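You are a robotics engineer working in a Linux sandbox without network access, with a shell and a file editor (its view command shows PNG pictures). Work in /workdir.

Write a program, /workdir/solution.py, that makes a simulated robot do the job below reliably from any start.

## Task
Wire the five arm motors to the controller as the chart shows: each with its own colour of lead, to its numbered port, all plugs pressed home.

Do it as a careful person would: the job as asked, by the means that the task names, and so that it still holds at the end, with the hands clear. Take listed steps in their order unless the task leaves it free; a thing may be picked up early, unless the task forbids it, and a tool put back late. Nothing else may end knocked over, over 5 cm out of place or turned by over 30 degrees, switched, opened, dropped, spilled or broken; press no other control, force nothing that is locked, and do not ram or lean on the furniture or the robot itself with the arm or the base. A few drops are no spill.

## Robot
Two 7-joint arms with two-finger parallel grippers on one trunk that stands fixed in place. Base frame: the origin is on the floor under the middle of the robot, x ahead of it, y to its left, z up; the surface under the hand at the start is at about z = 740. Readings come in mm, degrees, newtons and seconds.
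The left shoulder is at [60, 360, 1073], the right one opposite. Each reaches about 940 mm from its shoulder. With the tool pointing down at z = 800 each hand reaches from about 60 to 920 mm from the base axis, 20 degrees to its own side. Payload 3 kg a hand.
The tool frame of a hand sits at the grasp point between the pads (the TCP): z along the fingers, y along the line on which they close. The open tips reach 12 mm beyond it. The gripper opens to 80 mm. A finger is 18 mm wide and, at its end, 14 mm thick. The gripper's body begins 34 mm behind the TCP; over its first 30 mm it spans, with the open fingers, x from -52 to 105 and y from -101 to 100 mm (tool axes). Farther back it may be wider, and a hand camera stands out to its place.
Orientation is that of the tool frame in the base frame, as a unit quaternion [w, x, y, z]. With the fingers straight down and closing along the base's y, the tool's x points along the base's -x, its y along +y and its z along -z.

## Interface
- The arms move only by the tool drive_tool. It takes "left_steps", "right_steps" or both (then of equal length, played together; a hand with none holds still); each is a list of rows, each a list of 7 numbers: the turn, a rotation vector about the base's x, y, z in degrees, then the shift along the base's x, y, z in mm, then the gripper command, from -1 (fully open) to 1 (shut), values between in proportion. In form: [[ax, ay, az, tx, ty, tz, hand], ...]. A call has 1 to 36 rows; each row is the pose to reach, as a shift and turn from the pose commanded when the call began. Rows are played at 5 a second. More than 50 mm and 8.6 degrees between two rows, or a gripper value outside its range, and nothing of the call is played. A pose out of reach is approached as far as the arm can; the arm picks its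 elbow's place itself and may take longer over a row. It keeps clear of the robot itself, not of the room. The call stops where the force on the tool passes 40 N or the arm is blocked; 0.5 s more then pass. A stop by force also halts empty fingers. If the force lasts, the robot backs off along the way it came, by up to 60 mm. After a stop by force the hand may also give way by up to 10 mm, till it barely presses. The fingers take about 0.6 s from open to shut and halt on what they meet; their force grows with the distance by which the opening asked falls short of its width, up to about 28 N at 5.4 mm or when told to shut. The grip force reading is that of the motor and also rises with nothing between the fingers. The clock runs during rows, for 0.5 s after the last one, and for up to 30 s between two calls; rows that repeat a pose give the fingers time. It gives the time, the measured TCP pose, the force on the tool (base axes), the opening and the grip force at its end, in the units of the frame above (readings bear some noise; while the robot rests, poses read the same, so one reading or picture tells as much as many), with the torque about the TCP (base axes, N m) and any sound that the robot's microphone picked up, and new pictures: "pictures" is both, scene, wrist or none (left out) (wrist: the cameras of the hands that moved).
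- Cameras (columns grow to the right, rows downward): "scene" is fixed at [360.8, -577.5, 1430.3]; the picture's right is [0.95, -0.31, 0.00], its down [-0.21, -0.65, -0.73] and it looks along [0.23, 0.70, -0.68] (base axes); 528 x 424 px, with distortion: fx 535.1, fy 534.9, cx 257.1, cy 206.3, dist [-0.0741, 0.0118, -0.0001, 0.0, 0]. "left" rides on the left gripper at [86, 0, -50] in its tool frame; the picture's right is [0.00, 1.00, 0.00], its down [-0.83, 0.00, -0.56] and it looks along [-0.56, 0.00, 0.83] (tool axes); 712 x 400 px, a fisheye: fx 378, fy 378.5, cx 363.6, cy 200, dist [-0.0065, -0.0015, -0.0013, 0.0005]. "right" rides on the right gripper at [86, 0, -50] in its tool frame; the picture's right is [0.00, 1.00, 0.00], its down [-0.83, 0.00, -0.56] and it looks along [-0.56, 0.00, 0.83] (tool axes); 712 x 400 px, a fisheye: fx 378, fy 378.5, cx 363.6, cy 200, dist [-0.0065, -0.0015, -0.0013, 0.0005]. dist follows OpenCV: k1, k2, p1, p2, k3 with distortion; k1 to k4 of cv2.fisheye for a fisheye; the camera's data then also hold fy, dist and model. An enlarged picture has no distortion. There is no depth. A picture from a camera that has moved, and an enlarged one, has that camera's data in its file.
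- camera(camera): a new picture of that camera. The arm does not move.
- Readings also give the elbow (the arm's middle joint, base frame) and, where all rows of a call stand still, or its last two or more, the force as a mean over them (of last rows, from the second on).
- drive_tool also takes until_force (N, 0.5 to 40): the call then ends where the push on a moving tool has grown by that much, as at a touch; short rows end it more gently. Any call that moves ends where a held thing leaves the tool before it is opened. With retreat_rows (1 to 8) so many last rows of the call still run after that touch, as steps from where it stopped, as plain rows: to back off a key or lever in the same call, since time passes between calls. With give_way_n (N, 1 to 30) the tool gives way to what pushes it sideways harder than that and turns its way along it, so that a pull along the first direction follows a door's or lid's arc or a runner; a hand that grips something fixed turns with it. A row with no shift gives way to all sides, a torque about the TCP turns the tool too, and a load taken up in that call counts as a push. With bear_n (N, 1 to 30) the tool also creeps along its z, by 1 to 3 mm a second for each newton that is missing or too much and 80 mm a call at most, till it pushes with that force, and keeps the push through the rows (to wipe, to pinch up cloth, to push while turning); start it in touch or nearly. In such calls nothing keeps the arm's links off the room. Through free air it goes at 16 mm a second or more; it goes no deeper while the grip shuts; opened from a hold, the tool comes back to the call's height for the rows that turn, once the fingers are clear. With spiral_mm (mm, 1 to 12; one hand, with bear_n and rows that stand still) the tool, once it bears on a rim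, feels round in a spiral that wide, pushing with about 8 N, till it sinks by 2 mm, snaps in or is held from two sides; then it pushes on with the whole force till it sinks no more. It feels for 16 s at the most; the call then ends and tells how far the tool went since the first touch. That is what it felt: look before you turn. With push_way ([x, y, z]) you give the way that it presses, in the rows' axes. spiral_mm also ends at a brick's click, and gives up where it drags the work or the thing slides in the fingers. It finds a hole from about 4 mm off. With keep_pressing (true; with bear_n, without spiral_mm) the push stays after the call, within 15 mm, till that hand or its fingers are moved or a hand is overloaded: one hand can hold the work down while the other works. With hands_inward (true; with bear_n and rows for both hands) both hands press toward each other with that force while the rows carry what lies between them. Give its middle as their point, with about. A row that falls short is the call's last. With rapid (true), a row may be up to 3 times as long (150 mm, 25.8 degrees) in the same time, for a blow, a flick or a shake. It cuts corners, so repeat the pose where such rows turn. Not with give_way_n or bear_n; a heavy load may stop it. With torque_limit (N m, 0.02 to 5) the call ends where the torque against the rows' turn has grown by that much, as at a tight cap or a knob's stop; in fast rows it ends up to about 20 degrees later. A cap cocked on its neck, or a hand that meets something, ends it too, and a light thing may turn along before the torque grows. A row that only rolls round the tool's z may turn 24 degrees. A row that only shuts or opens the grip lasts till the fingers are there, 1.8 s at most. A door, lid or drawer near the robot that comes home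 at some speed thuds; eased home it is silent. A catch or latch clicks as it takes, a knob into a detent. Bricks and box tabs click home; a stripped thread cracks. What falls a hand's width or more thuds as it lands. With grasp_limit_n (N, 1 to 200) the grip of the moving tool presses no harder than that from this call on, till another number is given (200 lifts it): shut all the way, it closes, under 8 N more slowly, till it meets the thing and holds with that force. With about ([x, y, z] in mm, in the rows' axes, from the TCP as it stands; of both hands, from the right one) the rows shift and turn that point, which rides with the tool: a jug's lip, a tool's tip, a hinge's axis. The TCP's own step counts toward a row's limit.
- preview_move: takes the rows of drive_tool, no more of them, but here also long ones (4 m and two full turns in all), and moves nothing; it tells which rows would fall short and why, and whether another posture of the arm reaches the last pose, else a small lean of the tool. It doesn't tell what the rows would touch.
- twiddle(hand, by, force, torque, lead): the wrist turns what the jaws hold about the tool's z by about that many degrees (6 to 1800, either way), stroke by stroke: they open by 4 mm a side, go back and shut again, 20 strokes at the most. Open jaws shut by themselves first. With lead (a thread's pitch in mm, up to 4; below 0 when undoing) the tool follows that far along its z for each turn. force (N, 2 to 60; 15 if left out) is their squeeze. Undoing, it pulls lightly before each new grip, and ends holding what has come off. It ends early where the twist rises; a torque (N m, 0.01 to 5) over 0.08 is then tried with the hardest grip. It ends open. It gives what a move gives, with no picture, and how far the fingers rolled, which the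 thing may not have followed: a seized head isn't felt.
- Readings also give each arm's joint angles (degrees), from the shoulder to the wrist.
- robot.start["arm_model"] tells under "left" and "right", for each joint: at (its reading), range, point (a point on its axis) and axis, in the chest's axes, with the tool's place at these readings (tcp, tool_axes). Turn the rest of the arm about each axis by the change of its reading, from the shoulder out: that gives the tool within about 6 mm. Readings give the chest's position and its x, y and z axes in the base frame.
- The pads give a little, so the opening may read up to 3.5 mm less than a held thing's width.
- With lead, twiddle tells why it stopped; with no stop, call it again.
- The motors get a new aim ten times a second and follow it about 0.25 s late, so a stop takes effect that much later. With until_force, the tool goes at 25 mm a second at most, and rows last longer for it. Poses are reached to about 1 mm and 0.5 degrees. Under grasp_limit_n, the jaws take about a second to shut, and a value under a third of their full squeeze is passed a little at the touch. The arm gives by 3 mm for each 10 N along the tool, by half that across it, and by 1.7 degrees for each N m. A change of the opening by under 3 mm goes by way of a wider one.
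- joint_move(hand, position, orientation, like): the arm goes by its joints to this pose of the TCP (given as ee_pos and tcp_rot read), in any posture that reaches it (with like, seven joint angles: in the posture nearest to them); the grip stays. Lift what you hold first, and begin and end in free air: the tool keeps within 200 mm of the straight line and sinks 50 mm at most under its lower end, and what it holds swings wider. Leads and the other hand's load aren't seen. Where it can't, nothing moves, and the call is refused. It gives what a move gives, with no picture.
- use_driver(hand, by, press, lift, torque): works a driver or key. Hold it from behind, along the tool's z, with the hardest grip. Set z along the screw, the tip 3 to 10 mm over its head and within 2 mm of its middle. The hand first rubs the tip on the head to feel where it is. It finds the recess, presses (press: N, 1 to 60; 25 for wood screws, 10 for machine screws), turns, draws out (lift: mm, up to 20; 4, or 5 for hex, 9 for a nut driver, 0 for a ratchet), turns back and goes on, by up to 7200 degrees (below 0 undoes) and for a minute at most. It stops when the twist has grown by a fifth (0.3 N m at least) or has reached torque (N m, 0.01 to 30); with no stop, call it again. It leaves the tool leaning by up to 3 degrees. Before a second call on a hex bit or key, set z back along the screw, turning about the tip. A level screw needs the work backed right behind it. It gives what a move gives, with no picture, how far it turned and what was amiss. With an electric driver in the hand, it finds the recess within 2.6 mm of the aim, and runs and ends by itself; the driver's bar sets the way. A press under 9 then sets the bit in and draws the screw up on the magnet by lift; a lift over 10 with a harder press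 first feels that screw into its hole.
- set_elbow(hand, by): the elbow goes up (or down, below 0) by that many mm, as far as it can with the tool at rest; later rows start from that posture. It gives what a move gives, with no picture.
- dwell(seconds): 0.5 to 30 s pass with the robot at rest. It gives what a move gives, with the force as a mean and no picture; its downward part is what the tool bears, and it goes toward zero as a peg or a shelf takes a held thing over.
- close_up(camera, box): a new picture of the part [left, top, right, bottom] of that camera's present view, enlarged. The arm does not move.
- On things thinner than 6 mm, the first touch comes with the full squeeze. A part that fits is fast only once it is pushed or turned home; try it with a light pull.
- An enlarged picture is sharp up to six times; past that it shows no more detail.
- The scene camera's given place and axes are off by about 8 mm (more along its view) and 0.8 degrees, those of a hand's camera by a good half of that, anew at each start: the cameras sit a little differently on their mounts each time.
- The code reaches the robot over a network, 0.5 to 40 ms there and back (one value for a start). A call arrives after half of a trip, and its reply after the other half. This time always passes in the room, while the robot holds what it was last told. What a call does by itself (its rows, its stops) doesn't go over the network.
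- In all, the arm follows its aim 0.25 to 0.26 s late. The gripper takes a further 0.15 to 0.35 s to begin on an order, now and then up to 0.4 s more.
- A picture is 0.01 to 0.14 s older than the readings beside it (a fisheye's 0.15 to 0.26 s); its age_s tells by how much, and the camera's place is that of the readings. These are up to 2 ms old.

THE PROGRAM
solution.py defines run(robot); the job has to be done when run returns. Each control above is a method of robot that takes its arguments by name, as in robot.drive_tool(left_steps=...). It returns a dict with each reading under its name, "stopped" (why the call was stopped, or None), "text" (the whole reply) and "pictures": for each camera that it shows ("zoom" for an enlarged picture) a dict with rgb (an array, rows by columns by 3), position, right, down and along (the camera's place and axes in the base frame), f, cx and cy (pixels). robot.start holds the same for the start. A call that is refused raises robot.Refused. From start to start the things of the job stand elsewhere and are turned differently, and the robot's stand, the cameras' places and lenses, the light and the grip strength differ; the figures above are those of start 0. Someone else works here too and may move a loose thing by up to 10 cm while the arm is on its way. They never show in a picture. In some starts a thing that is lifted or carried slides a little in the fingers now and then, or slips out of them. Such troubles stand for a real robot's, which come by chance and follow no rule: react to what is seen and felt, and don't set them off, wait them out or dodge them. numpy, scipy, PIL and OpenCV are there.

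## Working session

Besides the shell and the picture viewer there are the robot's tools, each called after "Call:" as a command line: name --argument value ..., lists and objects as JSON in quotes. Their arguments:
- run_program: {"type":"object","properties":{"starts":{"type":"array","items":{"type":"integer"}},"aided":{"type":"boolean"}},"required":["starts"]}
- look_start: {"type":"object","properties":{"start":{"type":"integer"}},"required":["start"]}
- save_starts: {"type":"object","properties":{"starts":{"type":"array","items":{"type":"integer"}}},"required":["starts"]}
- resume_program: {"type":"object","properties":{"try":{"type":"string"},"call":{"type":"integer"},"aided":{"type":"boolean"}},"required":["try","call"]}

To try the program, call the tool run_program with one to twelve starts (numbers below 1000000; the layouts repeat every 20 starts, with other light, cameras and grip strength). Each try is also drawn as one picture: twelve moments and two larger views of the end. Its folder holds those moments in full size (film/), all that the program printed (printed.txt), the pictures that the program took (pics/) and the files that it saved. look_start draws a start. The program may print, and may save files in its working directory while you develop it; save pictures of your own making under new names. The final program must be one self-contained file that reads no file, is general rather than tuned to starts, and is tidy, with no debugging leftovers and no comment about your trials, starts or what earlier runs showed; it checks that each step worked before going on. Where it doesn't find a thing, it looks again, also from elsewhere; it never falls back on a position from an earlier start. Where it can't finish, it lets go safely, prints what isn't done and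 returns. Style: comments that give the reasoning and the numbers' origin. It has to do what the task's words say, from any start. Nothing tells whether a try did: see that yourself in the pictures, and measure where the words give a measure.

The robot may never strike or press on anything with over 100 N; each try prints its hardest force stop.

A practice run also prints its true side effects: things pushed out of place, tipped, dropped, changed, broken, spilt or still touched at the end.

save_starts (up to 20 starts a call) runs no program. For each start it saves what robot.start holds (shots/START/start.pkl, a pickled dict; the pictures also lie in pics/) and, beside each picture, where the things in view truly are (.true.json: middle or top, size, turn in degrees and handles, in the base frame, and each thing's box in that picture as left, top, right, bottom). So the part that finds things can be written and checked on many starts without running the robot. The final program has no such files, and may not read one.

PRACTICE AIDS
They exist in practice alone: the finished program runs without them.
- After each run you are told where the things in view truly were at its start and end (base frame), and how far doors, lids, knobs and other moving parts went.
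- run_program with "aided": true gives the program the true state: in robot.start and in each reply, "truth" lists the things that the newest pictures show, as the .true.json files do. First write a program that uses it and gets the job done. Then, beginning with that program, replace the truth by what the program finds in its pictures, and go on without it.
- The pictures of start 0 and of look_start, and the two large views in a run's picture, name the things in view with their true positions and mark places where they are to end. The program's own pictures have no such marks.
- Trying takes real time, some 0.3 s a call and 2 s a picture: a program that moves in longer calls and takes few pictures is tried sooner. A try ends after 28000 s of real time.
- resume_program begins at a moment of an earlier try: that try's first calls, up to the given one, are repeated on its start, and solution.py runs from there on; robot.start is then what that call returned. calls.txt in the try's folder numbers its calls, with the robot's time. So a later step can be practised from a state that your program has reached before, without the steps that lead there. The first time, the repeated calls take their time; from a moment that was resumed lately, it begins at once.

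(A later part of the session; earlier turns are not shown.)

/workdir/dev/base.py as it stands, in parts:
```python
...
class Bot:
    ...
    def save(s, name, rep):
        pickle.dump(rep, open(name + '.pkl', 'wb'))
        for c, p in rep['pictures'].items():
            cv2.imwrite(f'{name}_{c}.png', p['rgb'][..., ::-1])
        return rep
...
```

View /workdir/m.png

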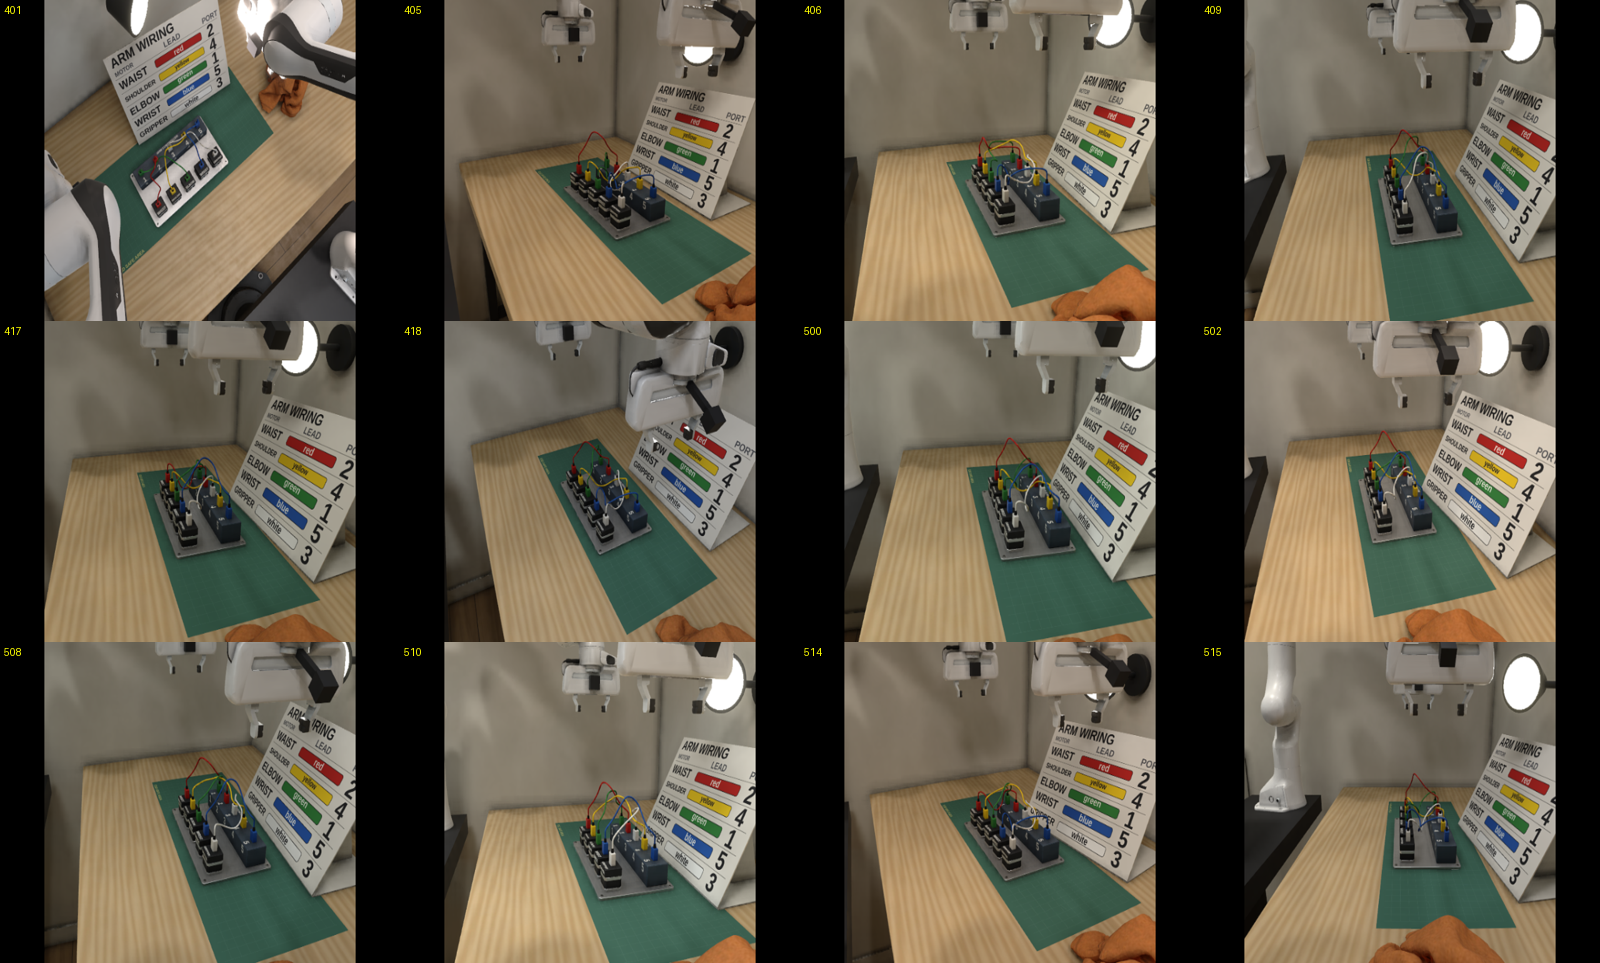

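Call:
run_program --starts '[603,604,607,611,612,613,616,619]'

```text
start 603: the program ran to its end; ended at 752 s after 395 calls; force stops 0; side effects: none; picture: runs/044_start603/film.png
truly, at the start (base frame, mm): red motor lead middle [720.0, 259.0, 743.0]; red plug middle [676.0, 186.0, 746.0], turned -16.0 degrees; red plug middle [718.0, 174.0, 746.0], turned -16.0 degrees; yellow motor lead middle [749.0, -335.0, 743.0]; yellow plug middle [756.0, -251.0, 746.0], turned -20.0 degrees; yellow plug middle [798.0, -266.0, 746.0], turned -20.0 degrees; green motor lead middle [552.0, 262.0, 743.0]; green plug middle [540.0, 178.0, 746.0], turned 6.0 degrees; green plug middle [583.0, 183.0, 746.0], turned 6.0 degrees; blue motor lead middle [482.0, -284.0, 743.0]; blue plug middle [507.0, -203.0, 746.0], turned -32.0 degrees; blue plug middle [545.0, -227.0, 746.0], turned -32.0 degrees; white motor lead middle [884.0, 216.0, 743.0]; white plug middle [865.0, 133.0, 746.0], turned 3.0 degrees; white plug middle [909.0, 135.0, 746.0], turned 2.0 degrees; rumpled club t-shirt middle [660.0, -571.0, 777.0]
truly, at the end (base frame, mm): red motor lead middle [676.0, 20.0, 867.0]; red plug middle [631.0, 64.0, 798.0], turned -89.0 degrees; red plug middle [740.0, 2.0, 798.0], turned -90.0 degrees; yellow motor lead middle [702.0, -46.0, 841.0]; yellow plug middle [631.0, 2.0, 798.0], turned 89.0 degrees; yellow plug middle [740.0, -121.0, 798.0], turned 90.0 degrees; green motor lead middle [672.0, 6.0, 842.0]; green plug middle [740.0, 64.0, 798.0], turned -90.0 degrees; green plug middle [631.0, -60.0, 798.0], turned -90.0 degrees; blue motor lead middle [674.0, -153.0, 833.0]; blue plug middle [740.0, -184.0, 798.0], turned 91.0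 degrees; blue plug middle [631.0, -122.0, 798.0], turned 90.0 degrees; white motor lead middle [689.0, -126.0, 818.0]; white plug middle [740.0, -59.0, 798.0], turned -90.0 degrees; white plug middle [631.0, -184.0, 798.0], turned 90.0 degrees; rumpled club t-shirt middle [660.0, -571.0, 777.0]
Done: SHOULDER by the yellow lead to port 4
Done: ELBOW by the green lead to port 1
Done: GRIPPER by the white lead to port 3
Done: WAIST by the red lead to port 2
Done: WRIST by the blue lead to port 5

start 604: the program ran to its end; ended at 849 s after 433 calls; force stops 0; side effects: none; picture: runs/044_start604/film.png
truly, at the start (base frame, mm): red motor lead middle [659.0, 269.0, 743.0]; red plug middle [632.0, 189.0, 746.0], turned -4.0 degrees; red plug middle [676.0, 186.0, 746.0], turned -4.0 degrees; yellow motor lead middle [686.0, -317.0, 743.0]; yellow plug middle [652.0, -238.0, 746.0], turned 8.0 degrees; yellow plug middle [696.0, -232.0, 746.0], turned 8.0 degrees; green motor lead middle [556.0, 299.0, 743.0]; green plug middle [522.0, 221.0, 746.0], turned -8.0 degrees; green plug middle [565.0, 214.0, 746.0], turned -8.0 degrees; blue motor lead middle [460.0, -280.0, 743.0]; blue plug middle [462.0, -196.0, 746.0], turned -17.0 degrees; blue plug middle [504.0, -208.0, 746.0], turned -17.0 degrees; white motor lead middle [774.0, 249.0, 743.0]; white plug middle [765.0, 165.0, 746.0], turned 9.0 degrees; white plug middle [809.0, 172.0, 746.0], turned 9.0 degrees; wiring chart middle [857.0, -96.0, 873.0], turned -98.0 degrees
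truly, at the end (base frame, mm): red motor lead middle [626.0, 68.0, 864.0]; red plug middle [581.0, 114.0, 798.0], turned -90.0 degrees; red plug middle [690.0, 52.0, 798.0], turned -90.0 degrees; yellow motor lead middle [653.0, 9.0, 839.0]; yellow plug middle [581.0, 52.0, 798.0], turned 90.0 degrees; yellow plug middle [690.0, -72.0, 798.0], turned 90.0 degrees; green motor lead middle [622.0, 56.0, 841.0]; green plug middle [690.0, 114.0, 798.0], turned -90.0 degrees; green plug middle [581.0, -10.0, 798.0], turned -89.0 degrees; blue motor lead middle [623.0, -98.0, 830.0]; blue plug middle [690.0, -134.0, 798.0], turned 90.0 degrees; blue plug middle [581.0, -72.0, 798.0], turned 90.0 degrees; white motor lead middle [645.0, -81.0, 822.0]; white plug middle [690.0, -10.0, 798.0], turned -90.0 degrees; white plug middle [581.0, -134.0, 798.0], turned 90.0 degrees; rumpled club t-shirt middle [610.0, -521.0, 777.0]
yellow lead: a plug slipped from the fingers
red lead: a plug slipped from the fingers
Done: SHOULDER by the yellow lead to port 4
Done: ELBOW by the green lead to port 1
Done: GRIPPER by the white lead to port 3
Done: WAIST by the red lead to port 2
Done: WRIST by the blue lead to port 5

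start 607: the program ran to its end; ended at 1230 s after 563 calls; force stops 0; side effects: none; picture: runs/044_start607/film.png
truly, at the start (base frame, mm): red motor lead middle [695.0, 298.0, 743.0]; red plug middle [641.0, 232.0, 746.0], turned -24.0 degrees; red plug middle [681.0, 214.0, 746.0], turned -24.0 degrees; yellow motor lead middle [716.0, -272.0, 743.0]; yellow plug middle [687.0, -192.0, 746.0], turned 5.0 degrees; yellow plug middle [731.0, -189.0, 746.0], turned 5.0 degrees; green motor lead middle [557.0, 323.0, 743.0]; green plug middle [549.0, 238.0, 746.0], turned 9.0 degrees; green plug middle [592.0, 246.0, 746.0], turned 9.0 degrees; blue motor lead middle [508.0, -257.0, 743.0]; blue plug middle [462.0, -185.0, 746.0], turned 18.0 degrees; blue plug middle [504.0, -172.0, 746.0], turned 18.0 degrees; white motor lead middle [800.0, 218.0, 743.0]; white plug middle [749.0, 150.0, 746.0], turned -22.0 degrees; white plug middle [790.0, 134.0, 746.0], turned -22.0 degrees; rumpled club t-shirt middle [610.0, -521.0, 777.0]
truly, at the end (base frame, mm): red motor lead middle [628.0, 71.0, 867.0]; red plug middle [581.0, 114.0, 798.0], turned -89.0 degrees; red plug middle [690.0, 52.0, 798.0], turned -90.0 degrees; yellow motor lead middle [648.0, 3.0, 850.0]; yellow plug middle [581.0, 52.0, 798.0], turned 90.0 degrees; yellow plug middle [690.0, -72.0, 798.0], turned 90.0 degrees; green motor lead middle [622.0, 56.0, 843.0]; green plug middle [690.0, 114.0, 798.0], turned -90.0 degrees; green plug middle [581.0, -10.0, 798.0], turned -90.0 degrees; blue motor lead middle [666.0, -79.0, 832.0]; blue plug middle [581.0, -72.0, 798.0], turned 90.0 degrees; blue plug middle [690.0, -133.0, 798.0], turned -89.0 degrees;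 white motor lead middle [647.0, -82.0, 832.0]; white plug middle [690.0, -9.0, 798.0], turned -90.0 degrees; white plug middle [581.0, -134.0, 798.0], turned 90.0 degrees; rumpled club t-shirt middle [610.0, -521.0, 777.0]
Looking again: too few sockets are seen
white lead: the jaws came to 0.2 mm
white lead: a plug slipped from the fingers
blue lead: the side grip is not true
blue lead: the plug hangs too crooked
blue lead: the plug hangs too crooked
blue lead: the plug hangs too crooked
blue lead: the plug hangs too crooked
blue lead: the plug hangs too crooked
Done: SHOULDER by the yellow lead to port 4
Done: ELBOW by the green lead to port 1
Done: GRIPPER by the white lead to port 3
Done: WAIST by the red lead to port 2
Done: WRIST by the blue lead to port 5

start 611: the program ran to its end; ended at 824 s after 431 calls; force stops 0; side effects: none; picture: runs/044_start611/film.png
truly, at the start (base frame, mm): red motor lead middle [711.0, 305.0, 743.0]; red plug middle [686.0, 224.0, 746.0], turned -2.0 degrees; red plug middle [730.0, 223.0, 746.0], turned -2.0 degrees; yellow motor lead middle [708.0, -322.0, 743.0]; yellow plug middle [704.0, -236.0, 746.0], turned -13.0 degrees; yellow plug middle [747.0, -246.0, 746.0], turned -13.0 degrees; green motor lead middle [561.0, 280.0, 743.0]; green plug middle [523.0, 205.0, 746.0], turned -12.0 degrees; green plug middle [566.0, 196.0, 746.0], turned -12.0 degrees; blue motor lead middle [650.0, -312.0, 743.0]; blue plug middle [608.0, -239.0, 746.0], turned 14.0 degrees; blue plug middle [651.0, -227.0, 746.0], turned 17.0 degrees; white motor lead middle [840.0, 309.0, 743.0]; white plug middle [812.0, 229.0, 746.0], turned -4.0 degrees; white plug middle [856.0, 226.0, 746.0], turned -4.0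 degrees; wiring chart middle [902.0, -83.0, 873.0], turned -91.0 degrees
truly, at the end (base frame, mm): red motor lead middle [679.0, 71.0, 868.0]; red plug middle [631.0, 114.0, 798.0], turned -89.0 degrees; red plug middle [741.0, 52.0, 798.0], turned -90.0 degrees; yellow motor lead middle [699.0, 4.0, 851.0]; yellow plug middle [631.0, 52.0, 798.0], turned 90.0 degrees; yellow plug middle [740.0, -72.0, 798.0], turned 90.0 degrees; green motor lead middle [672.0, 56.0, 842.0]; green plug middle [740.0, 114.0, 798.0], turned -90.0 degrees; green plug middle [631.0, -10.0, 798.0], turned -90.0 degrees; blue motor lead middle [674.0, -101.0, 831.0]; blue plug middle [740.0, -134.0, 798.0], turned 90.0 degrees; blue plug middle [631.0, -72.0, 798.0], turned 90.0 degrees; white motor lead middle [700.0, -84.0, 831.0]; white plug middle [740.0, -10.0, 798.0], turned -90.0 degrees; white plug middle [631.0, -134.0, 798.0], turned 89.0 degrees; rumpled club t-shirt middle [660.0, -521.0, 777.0]
yellow lead: a plug slipped from the fingers
white lead: an arm fell short
Done: SHOULDER by the yellow lead to port 4
Done: ELBOW by the green lead to port 1
Done: GRIPPER by the white lead to port 3
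Done: WAIST by the red lead to port 2
Done: WRIST by the blue lead to port 5

start 612: the program ran to its end; ended at 756 s after 372 calls; force stops 0; side effects: none; picture: runs/044_start612/film.png
truly, at the start (base frame, mm): red motor lead middle [711.0, 260.0, 743.0]; red plug middle [684.0, 180.0, 746.0], turned -3.0 degrees; red plug middle [728.0, 177.0, 746.0], turned -3.0 degrees; yellow motor lead middle [713.0, -335.0, 743.0]; yellow plug middle [727.0, -251.0, 746.0], turned -25.0 degrees; yellow plug middle [767.0, -269.0, 746.0], turned -25.0 degrees; green motor lead middle [544.0, 248.0, 743.0]; green plug middle [553.0, 164.0, 746.0], turned 22.0 degrees; green plug middle [594.0, 180.0, 746.0], turned 21.0 degrees; blue motor lead middle [548.0, -236.0, 743.0]; blue plug middle [518.0, -157.0, 746.0], turned 6.0 degrees; blue plug middle [562.0, -152.0, 746.0], turned 6.0 degrees; white motor lead middle [832.0, 247.0, 743.0]; white plug middle [787.0, 175.0, 746.0], turned -17.0 degrees; white plug middle [829.0, 162.0, 746.0], turned -17.0 degrees
truly, at the end (base frame, mm): red motor lead middle [679.0, 73.0, 868.0]; red plug middle [631.0, 114.0, 798.0], turned -90.0 degrees; red plug middle [740.0, 52.0, 798.0], turned -90.0 degrees; yellow motor lead middle [698.0, 3.0, 852.0]; yellow plug middle [631.0, 52.0, 798.0], turned 90.0 degrees; yellow plug middle [740.0, -72.0, 798.0], turned 90.0 degrees; green motor lead middle [672.0, 57.0, 843.0]; green plug middle [740.0, 114.0, 798.0], turned -90.0 degrees; green plug middle [631.0, -10.0, 798.0], turned -90.0 degrees; blue motor lead middle [693.0, -85.0, 864.0]; blue plug middle [631.0, -72.0, 798.0], turned 90.0 degrees; blue plug middle [740.0, -134.0, 798.0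], turned 90.0 degrees; white motor lead middle [698.0, -82.0, 834.0]; white plug middle [740.0, -10.0, 798.0], turned -90.0 degrees; white plug middle [631.0, -134.0, 798.0], turned 89.0 degrees; rumpled club t-shirt middle [660.0, -521.0, 777.0]
Done: SHOULDER by the yellow lead to port 4
Done: ELBOW by the green lead to port 1
Done: GRIPPER by the white lead to port 3
Done: WAIST by the red lead to port 2
Done: WRIST by the blue lead to port 5

start 613: the program ran to its end; ended at 739 s after 371 calls; force stops 0; side effects: none; picture: runs/044_start613/film.png
truly, at the start (base frame, mm): red motor lead middle [671.0, 378.0, 743.0]; red plug middle [650.0, 296.0, 746.0], turned 1.0 degrees; red plug middle [694.0, 297.0, 746.0], turned 1.0 degrees; yellow motor lead middle [684.0, -240.0, 743.0]; yellow plug middle [641.0, -166.0, 746.0], turned 15.0 degrees; yellow plug middle [684.0, -155.0, 746.0], turned 15.0 degrees; green motor lead middle [506.0, 328.0, 743.0]; green plug middle [525.0, 245.0, 746.0], turned 28.0 degrees; green plug middle [564.0, 266.0, 746.0], turned 28.0 degrees; blue motor lead middle [550.0, -250.0, 743.0]; blue plug middle [500.0, -182.0, 746.0], turned 21.0 degrees; blue plug middle [542.0, -166.0, 746.0], turned 21.0 degrees; white motor lead middle [736.0, 305.0, 743.0]; white plug middle [675.0, 243.0, 746.0], turned -18.0 degrees; white plug middle [717.0, 230.0, 746.0], turned -18.0 degrees; wiring chart middle [866.0, -66.0, 873.0], turned -81.0 degrees
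truly, at the end (base frame, mm): red motor lead middle [626.0, 118.0, 865.0]; red plug middle [581.0, 164.0, 798.0], turned -89.0 degrees; red plug middle [690.0, 102.0, 798.0], turned -90.0 degrees; yellow motor lead middle [644.0, 49.0, 821.0]; yellow plug middle [690.0, -22.0, 798.0], turned 90.0 degrees; yellow plug middle [581.0, 102.0, 798.0], turned -89.0 degrees; green motor lead middle [630.0, 101.0, 822.0]; green plug middle [690.0, 164.0, 798.0], turned -91.0 degrees; green plug middle [581.0, 40.0, 798.0], turned -89.0 degrees; blue motor lead middle [622.0, -58.0, 831.0]; blue plug middle [690.0, -83.0, 798.0], turned 91.0 degrees; blue plug middle [581.0, -22.0, 798.0], turned 90.0 degrees; white motor lead middle [649.0, -38.0, 846.0]; white plug middle [581.0, -84.0, 798.0], turned -90.0 degrees; white plug middle [690.0, 40.0, 798.0], turned -90.0 degrees; rumpled club t-shirt middle [610.0, -471.0, 777.0]
Done: SHOULDER by the yellow lead to port 4
Done: ELBOW by the green lead to port 1
Done: GRIPPER by the white lead to port 3
Done: WAIST by the red lead to port 2
Done: WRIST by the blue lead to port 5

start 616: the program ran to its end; ended at 768 s after 399 calls; force stops 0; side effects: none; picture: runs/044_start616/film.png
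truly, at the start (base frame, mm): red motor lead middle [619.0, 350.0, 743.0]; red plug middle [622.0, 265.0, 746.0], turned 17.0 degrees; red plug middle [664.0, 278.0, 746.0], turned 17.0 degrees; yellow motor lead middle [687.0, -235.0, 743.0]; yellow plug middle [657.0, -155.0, 746.0], turned 6.0 degrees; yellow plug middle [700.0, -151.0, 746.0], turned 6.0 degrees; green motor lead middle [541.0, 358.0, 743.0]; green plug middle [523.0, 275.0, 746.0], turned 3.0 degrees; green plug middle [567.0, 277.0, 746.0], turned 3.0 degrees; blue motor lead middle [481.0, -200.0, 743.0]; blue plug middle [508.0, -120.0, 746.0], turned -34.0 degrees; blue plug middle [545.0, -144.0, 746.0], turned -34.0 degrees; white motor lead middle [789.0, 295.0, 743.0]; white plug middle [773.0, 212.0, 746.0], turned 5.0 degrees; white plug middle [817.0, 215.0, 746.0], turned 5.0 degrees; wiring chart middle [881.0, -57.0, 873.0], turned -103.0 degrees
truly, at the end (base frame, mm): red motor lead middle [625.0, 124.0, 818.0]; red plug middle [690.0, 102.0, 798.0], turned -90.0 degrees; red plug middle [581.0, 164.0, 798.0], turned -89.0 degrees; yellow motor lead middle [636.0, 40.0, 810.0]; yellow plug middle [690.0, -22.0, 798.0], turned 90.0 degrees; yellow plug middle [581.0, 102.0, 798.0], turned -90.0 degrees; green motor lead middle [634.0, 99.0, 818.0]; green plug middle [690.0, 164.0, 798.0], turned -91.0 degrees; green plug middle [581.0, 40.0, 798.0], turned -90.0 degrees; blue motor lead middle [628.0, -46.0, 822.0]; blue plug middle [690.0, -84.0, 798.0], turned 90.0 degrees; blue plug middle [581.0, -22.0, 798.0], turned 90.0 degrees; white motor lead middle [632.0, -26.0, 819.0]; white plug middle [690.0, 40.0, 798.0], turned -90.0 degrees; white plug middle [581.0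, -84.0, 798.0], turned -90.0 degrees; rumpled club t-shirt middle [610.0, -471.0, 777.0]
yellow lead: no plug is seen hanging
Done: SHOULDER by the yellow lead to port 4
Done: ELBOW by the green lead to port 1
Done: GRIPPER by the white lead to port 3
Done: WAIST by the red lead to port 2
Done: WRIST by the blue lead to port 5

start 619: the program ran to its end; ended at 843 s after 422 calls; force stops 0; side effects: none; picture: runs/044_start619/film.png
truly, at the start (base frame, mm): red motor lead middle [647.0, 338.0, 743.0]; red plug middle [634.0, 254.0, 746.0], turned 7.0 degrees; red plug middle [678.0, 259.0, 746.0], turned 6.0 degrees; yellow motor lead middle [666.0, -233.0, 744.0]; yellow plug middle [692.0, -152.0, 746.0], turned -31.0 degrees; yellow plug middle [728.0, -176.0, 746.0], turned -33.0 degrees; green motor lead middle [469.0, 211.0, 743.0]; green plug middle [476.0, 127.0, 746.0], turned 19.0 degrees; green plug middle [517.0, 142.0, 746.0], turned 19.0 degrees; blue motor lead middle [600.0, -235.0, 745.0]; blue plug middle [538.0, -176.0, 746.0], turned 32.0 degrees; blue plug middle [576.0, -155.0, 746.0], turned 31.0 degrees; white motor lead middle [749.0, 346.0, 743.0]; white plug middle [715.0, 268.0, 746.0], turned -8.0 degrees; white plug middle [758.0, 262.0, 746.0], turned -8.0 degrees; rumpled club t-shirt middle [610.0, -471.0, 777.0]
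truly, at the end (base frame, mm): red motor lead middle [633.0, 125.0, 871.0]; red plug middle [581.0, 164.0, 798.0], turned -89.0 degrees; red plug middle [690.0, 102.0, 798.0], turned -90.0 degrees; yellow motor lead middle [642.0, 41.0, 858.0]; yellow plug middle [581.0, 102.0, 798.0], turned -90.0 degrees; yellow plug middle [690.0, -22.0, 798.0], turned 90.0 degrees; green motor lead middle [642.0, 92.0, 854.0]; green plug middle [581.0, 40.0, 798.0], turned -90.0 degrees; green plug middle [690.0, 164.0, 798.0], turned -90.0 degrees; blue motor lead middle [617.0, -65.0, 839.0]; blue plug middle [690.0, -84.0, 798.0], turned 90.0 degrees; blue plug middle [581.0, -22.0, 798.0], turned 90.0 degrees; white motor lead middle [645.0, -32.0, 857.0]; white plug middle [581.0, -84.0, 798.0], turned -90.0 degrees; white plug middle [690.0, 40.0, 798.0], turned -90.0 degrees; rumpled club t-shirt middle [610.0, -471.0, 777.0]
blue lead: a plug slipped from the fingers
blue lead: a plug slipped from the fingers
Done: SHOULDER by the yellow lead to port 4
Done: ELBOW by the green lead to port 1
Done: GRIPPER by the white lead to port 3
Done: WAIST by the red lead to port 2
Done: WRIST by the blue lead to port 5
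```

View /workdir/runs/044_start607/film.png

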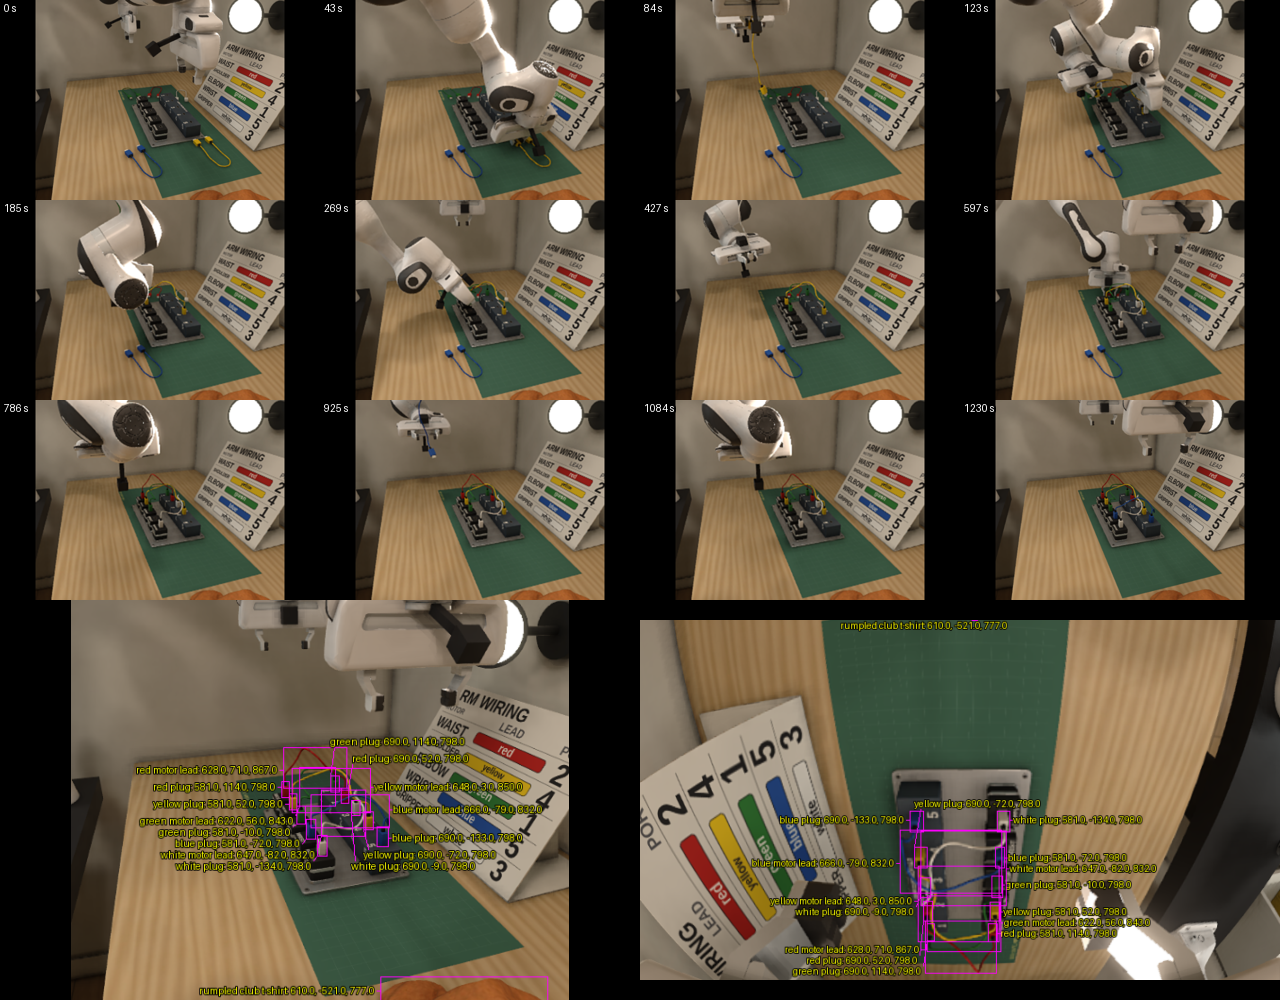

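```bash
cd /workdir; for d in runs/042_* runs/043_* runs/044_*; do echo -n "${d##*_} $(cmp -s $d/solution.py solution.py && echo same) n=$(ls -d runs/*_${d##*_} | wc -l) slips=$(grep -c slipped $d/printed.txt) : "; awk '$4=="camera" && $1>13 { if ($1==p+1) printf "%d ", p; p=$1 }' $d/calls.txt; echo; done; ls runs/044_start607/pics/*.png | wc -l; ls runs/044_start607/pics/*.png | sed 's/.*\///' | tr '\n' ' '
```

```text
start401 same n=1 slips=1 : 17 90 159 244 325 
start405 same n=1 slips=0 : 16 102 167 234 299 
start406 same n=1 slips=0 : 16 89 156 248 313 
start409 same n=1 slips=0 : 16 99 163 230 291 
start417 same n=1 slips=1 : 16 107 175 238 327 
start418 same n=1 slips=3 : 16 119 197 287 366 
start500 same n=1 slips=0 : 16 103 169 230 296 
start502 same n=1 slips=1 : 16 101 104 189 192 254 319 
start508 same n=1 slips=0 : 16 81 151 228 297 
start510 same n=1 slips=0 : 16 82 149 227 297 
start514 same n=1 slips=0 : 16 82 144 231 291 
start515 same n=1 slips=0 : 17 94 162 234 299 
start603 same n=1 slips=0 : 15 80 150 242 318 
start604 same n=1 slips=2 : 16 111 174 268 355 
start607 same n=1 slips=1 : 15 31 90 157 287 349 416 470 473 
start611 same n=1 slips=1 : 15 116 193 281 346 
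start612 same n=1 slips=0 : 15 80 142 215 281 
start613 same n=1 slips=0 : 16 96 160 220 285 
start616 same n=1 slips=0 : 16 108 171 233 294 
start619 same n=1 slips=2 : 16 104 168 234 306 
174
000_left.png 000_right.png 000_scene.png 001_left.png 002_right.png 004_zoom.png 005_zoom.png 008_zoom.png 009_left.png 010_zoom.png 011_right.png 013_zoom.png 014_zoom.png 017_left.png 018_right.png 020_zoom.png 021_zoom.png 023_zoom.png 024_left.png 025_zoom.png 026_right.png 029_zoom.png 030_zoom.png 035_left.png 036_right.png 039_right.png 047_zoom.png 050_zoom.png 054_zoom.png 057_zoom.png 063_zoom.png 074_zoom.png 077_zoom.png 081_zoom.png 085_zoom.png 089_zoom.png 090_zoom.png 099_zoom.png 100_zoom.png 111_left.png 112_right.png 115_left.png 122_zoom.png 124_zoom.png 128_zoom.png 131_zoom.png 137_zoom.png 146_zoom.png 148_zoom.png 152_zoom.png 155_zoom.png 158_zoom.png 162_zoom.png 165_zoom.png 166_zoom.png 174_zoom.png 175_zoom.png 188_left.png 189_right.png 191_left.png 198_zoom.png 201_zoom.png 204_zoom.png 207_zoom.png 215_zoom.png 217_zoom.png 221_zoom.png 224_zoom.png 227_zoom.png 235_zoom.png 238_zoom.png 240_zoom.png 243_zoom.png 249_zoom.png 257_zoom.png 260_zoom.png 263_zoom.png 266_zoom.png 269_zoom.png 272_zoom.png 275_zoom.png 279_zoom.png 282_zoom.png 285_zoom.png 292_zoom.png 294_zoom.png 297_zoom.png 300_zoom.png 304_zoom.png 307_zoom.png 310_zoom.png 311_zoom.png 320_zoom.png 321_zoom.png 330_left.png 331_right.png 333_left.png 340_zoom.png 342_zoom.png 345_zoom.png 348_zoom.png 354_zoom.png 362_zoom.png 364_zoom.png 367_zoom.png 371_zoom.png 374_zoom.png 377_zoom.png 378_zoom.png 385_zoom.png 386_zoom.png 396_left.png 397_right.png 399_right.png 405_zoom.png 408_zoom.png 410_zoom.png 413_zoom.png 416_zoom.png 421_zoom.png 428_zoom.png 430_zoom.png 433_zoom.png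 436_zoom.png 444_zoom.png 447_zoom.png 450_zoom.png 455_zoom.png 458_zoom.png 467_left.png 468_right.png 470_right.png 481_zoom.png 483_zoom.png 486_zoom.png 489_zoom.png 494_zoom.png 502_zoom.png 508_zoom.png 513_zoom.png 516_zoom.png 523_left.png 524_right.png 526_left.png 527_right.png 530_left.png 539_zoom.png 541_zoom.png 545_zoom.png 548_zoom.png 555_zoom.png 557_zoom.png 559_zoom.png 562_zoom.png 565_zoom.png 570_zoom.png 579_zoom.png 581_zoom.png 584_zoom.png 587_zoom.png 590_zoom.png 591_zoom.png 598_zoom.png 599_zoom.png 610_zoom.png 611_zoom.png 612_zoom.png 613_zoom.png 614_zoom.png 615_zoom.png 616_zoom.png 617_zoom.png 618_zoom.png 619_zoom.png 
```

```bash
cd /workdir; python3 - <<'EOF'
import glob
from PIL import Image, ImageDraw
m=Image.new('RGB',(1600,200*2+300*2))
for k,n in enumerate('405_zoom 416_zoom 421_zoom 428_zoom 436_zoom 444_zoom 450_zoom 455_zoom 458_zoom 470_right 489_zoom 502_zoom 508_zoom 516_zoom 530_left 548_zoom'.split()):
    im=Image.open(f'runs/044_start607/pics/{n}.png').convert('RGB')
    w,h=im.size
    if w>h+20: im=im.crop(((w-h)//2,0,(w+h)//2,h))
    im=im.resize((200,200)); ImageDraw.Draw(im).text((3,3),n,fill='yellow'); m.paste(im,(k%8*200,k//8*200))
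for k,d in enumerate(sorted(glob.glob('runs/044_*'))):
    im=Image.open(sorted(glob.glob(d+'/film/*.png'))[-1]).convert('RGB').crop((70,0,570,400)).resize((400,300))
    ImageDraw.Draw(im).text((4,4),d[-3:],fill='yellow'); m.paste(im,(k%4*400,400+k//4*300))
m.save('m.png')
EOF
cmp solution.py final_v2.py && echo unchanged
```

```text
unchanged
```

View /workdir/m.png

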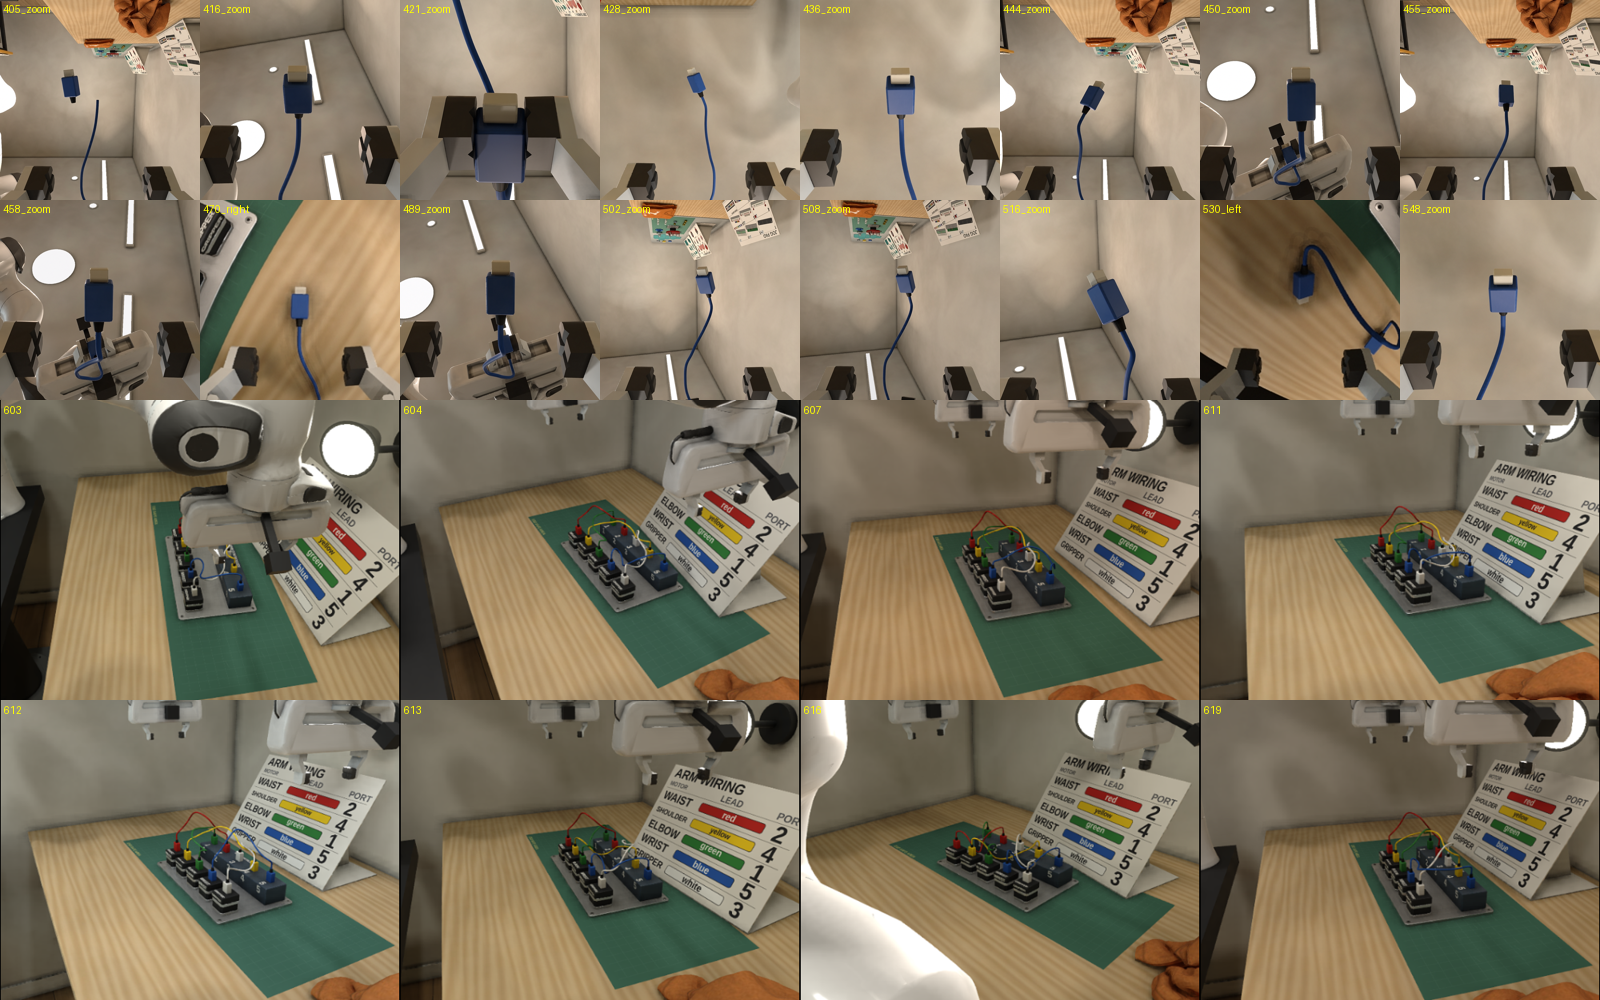

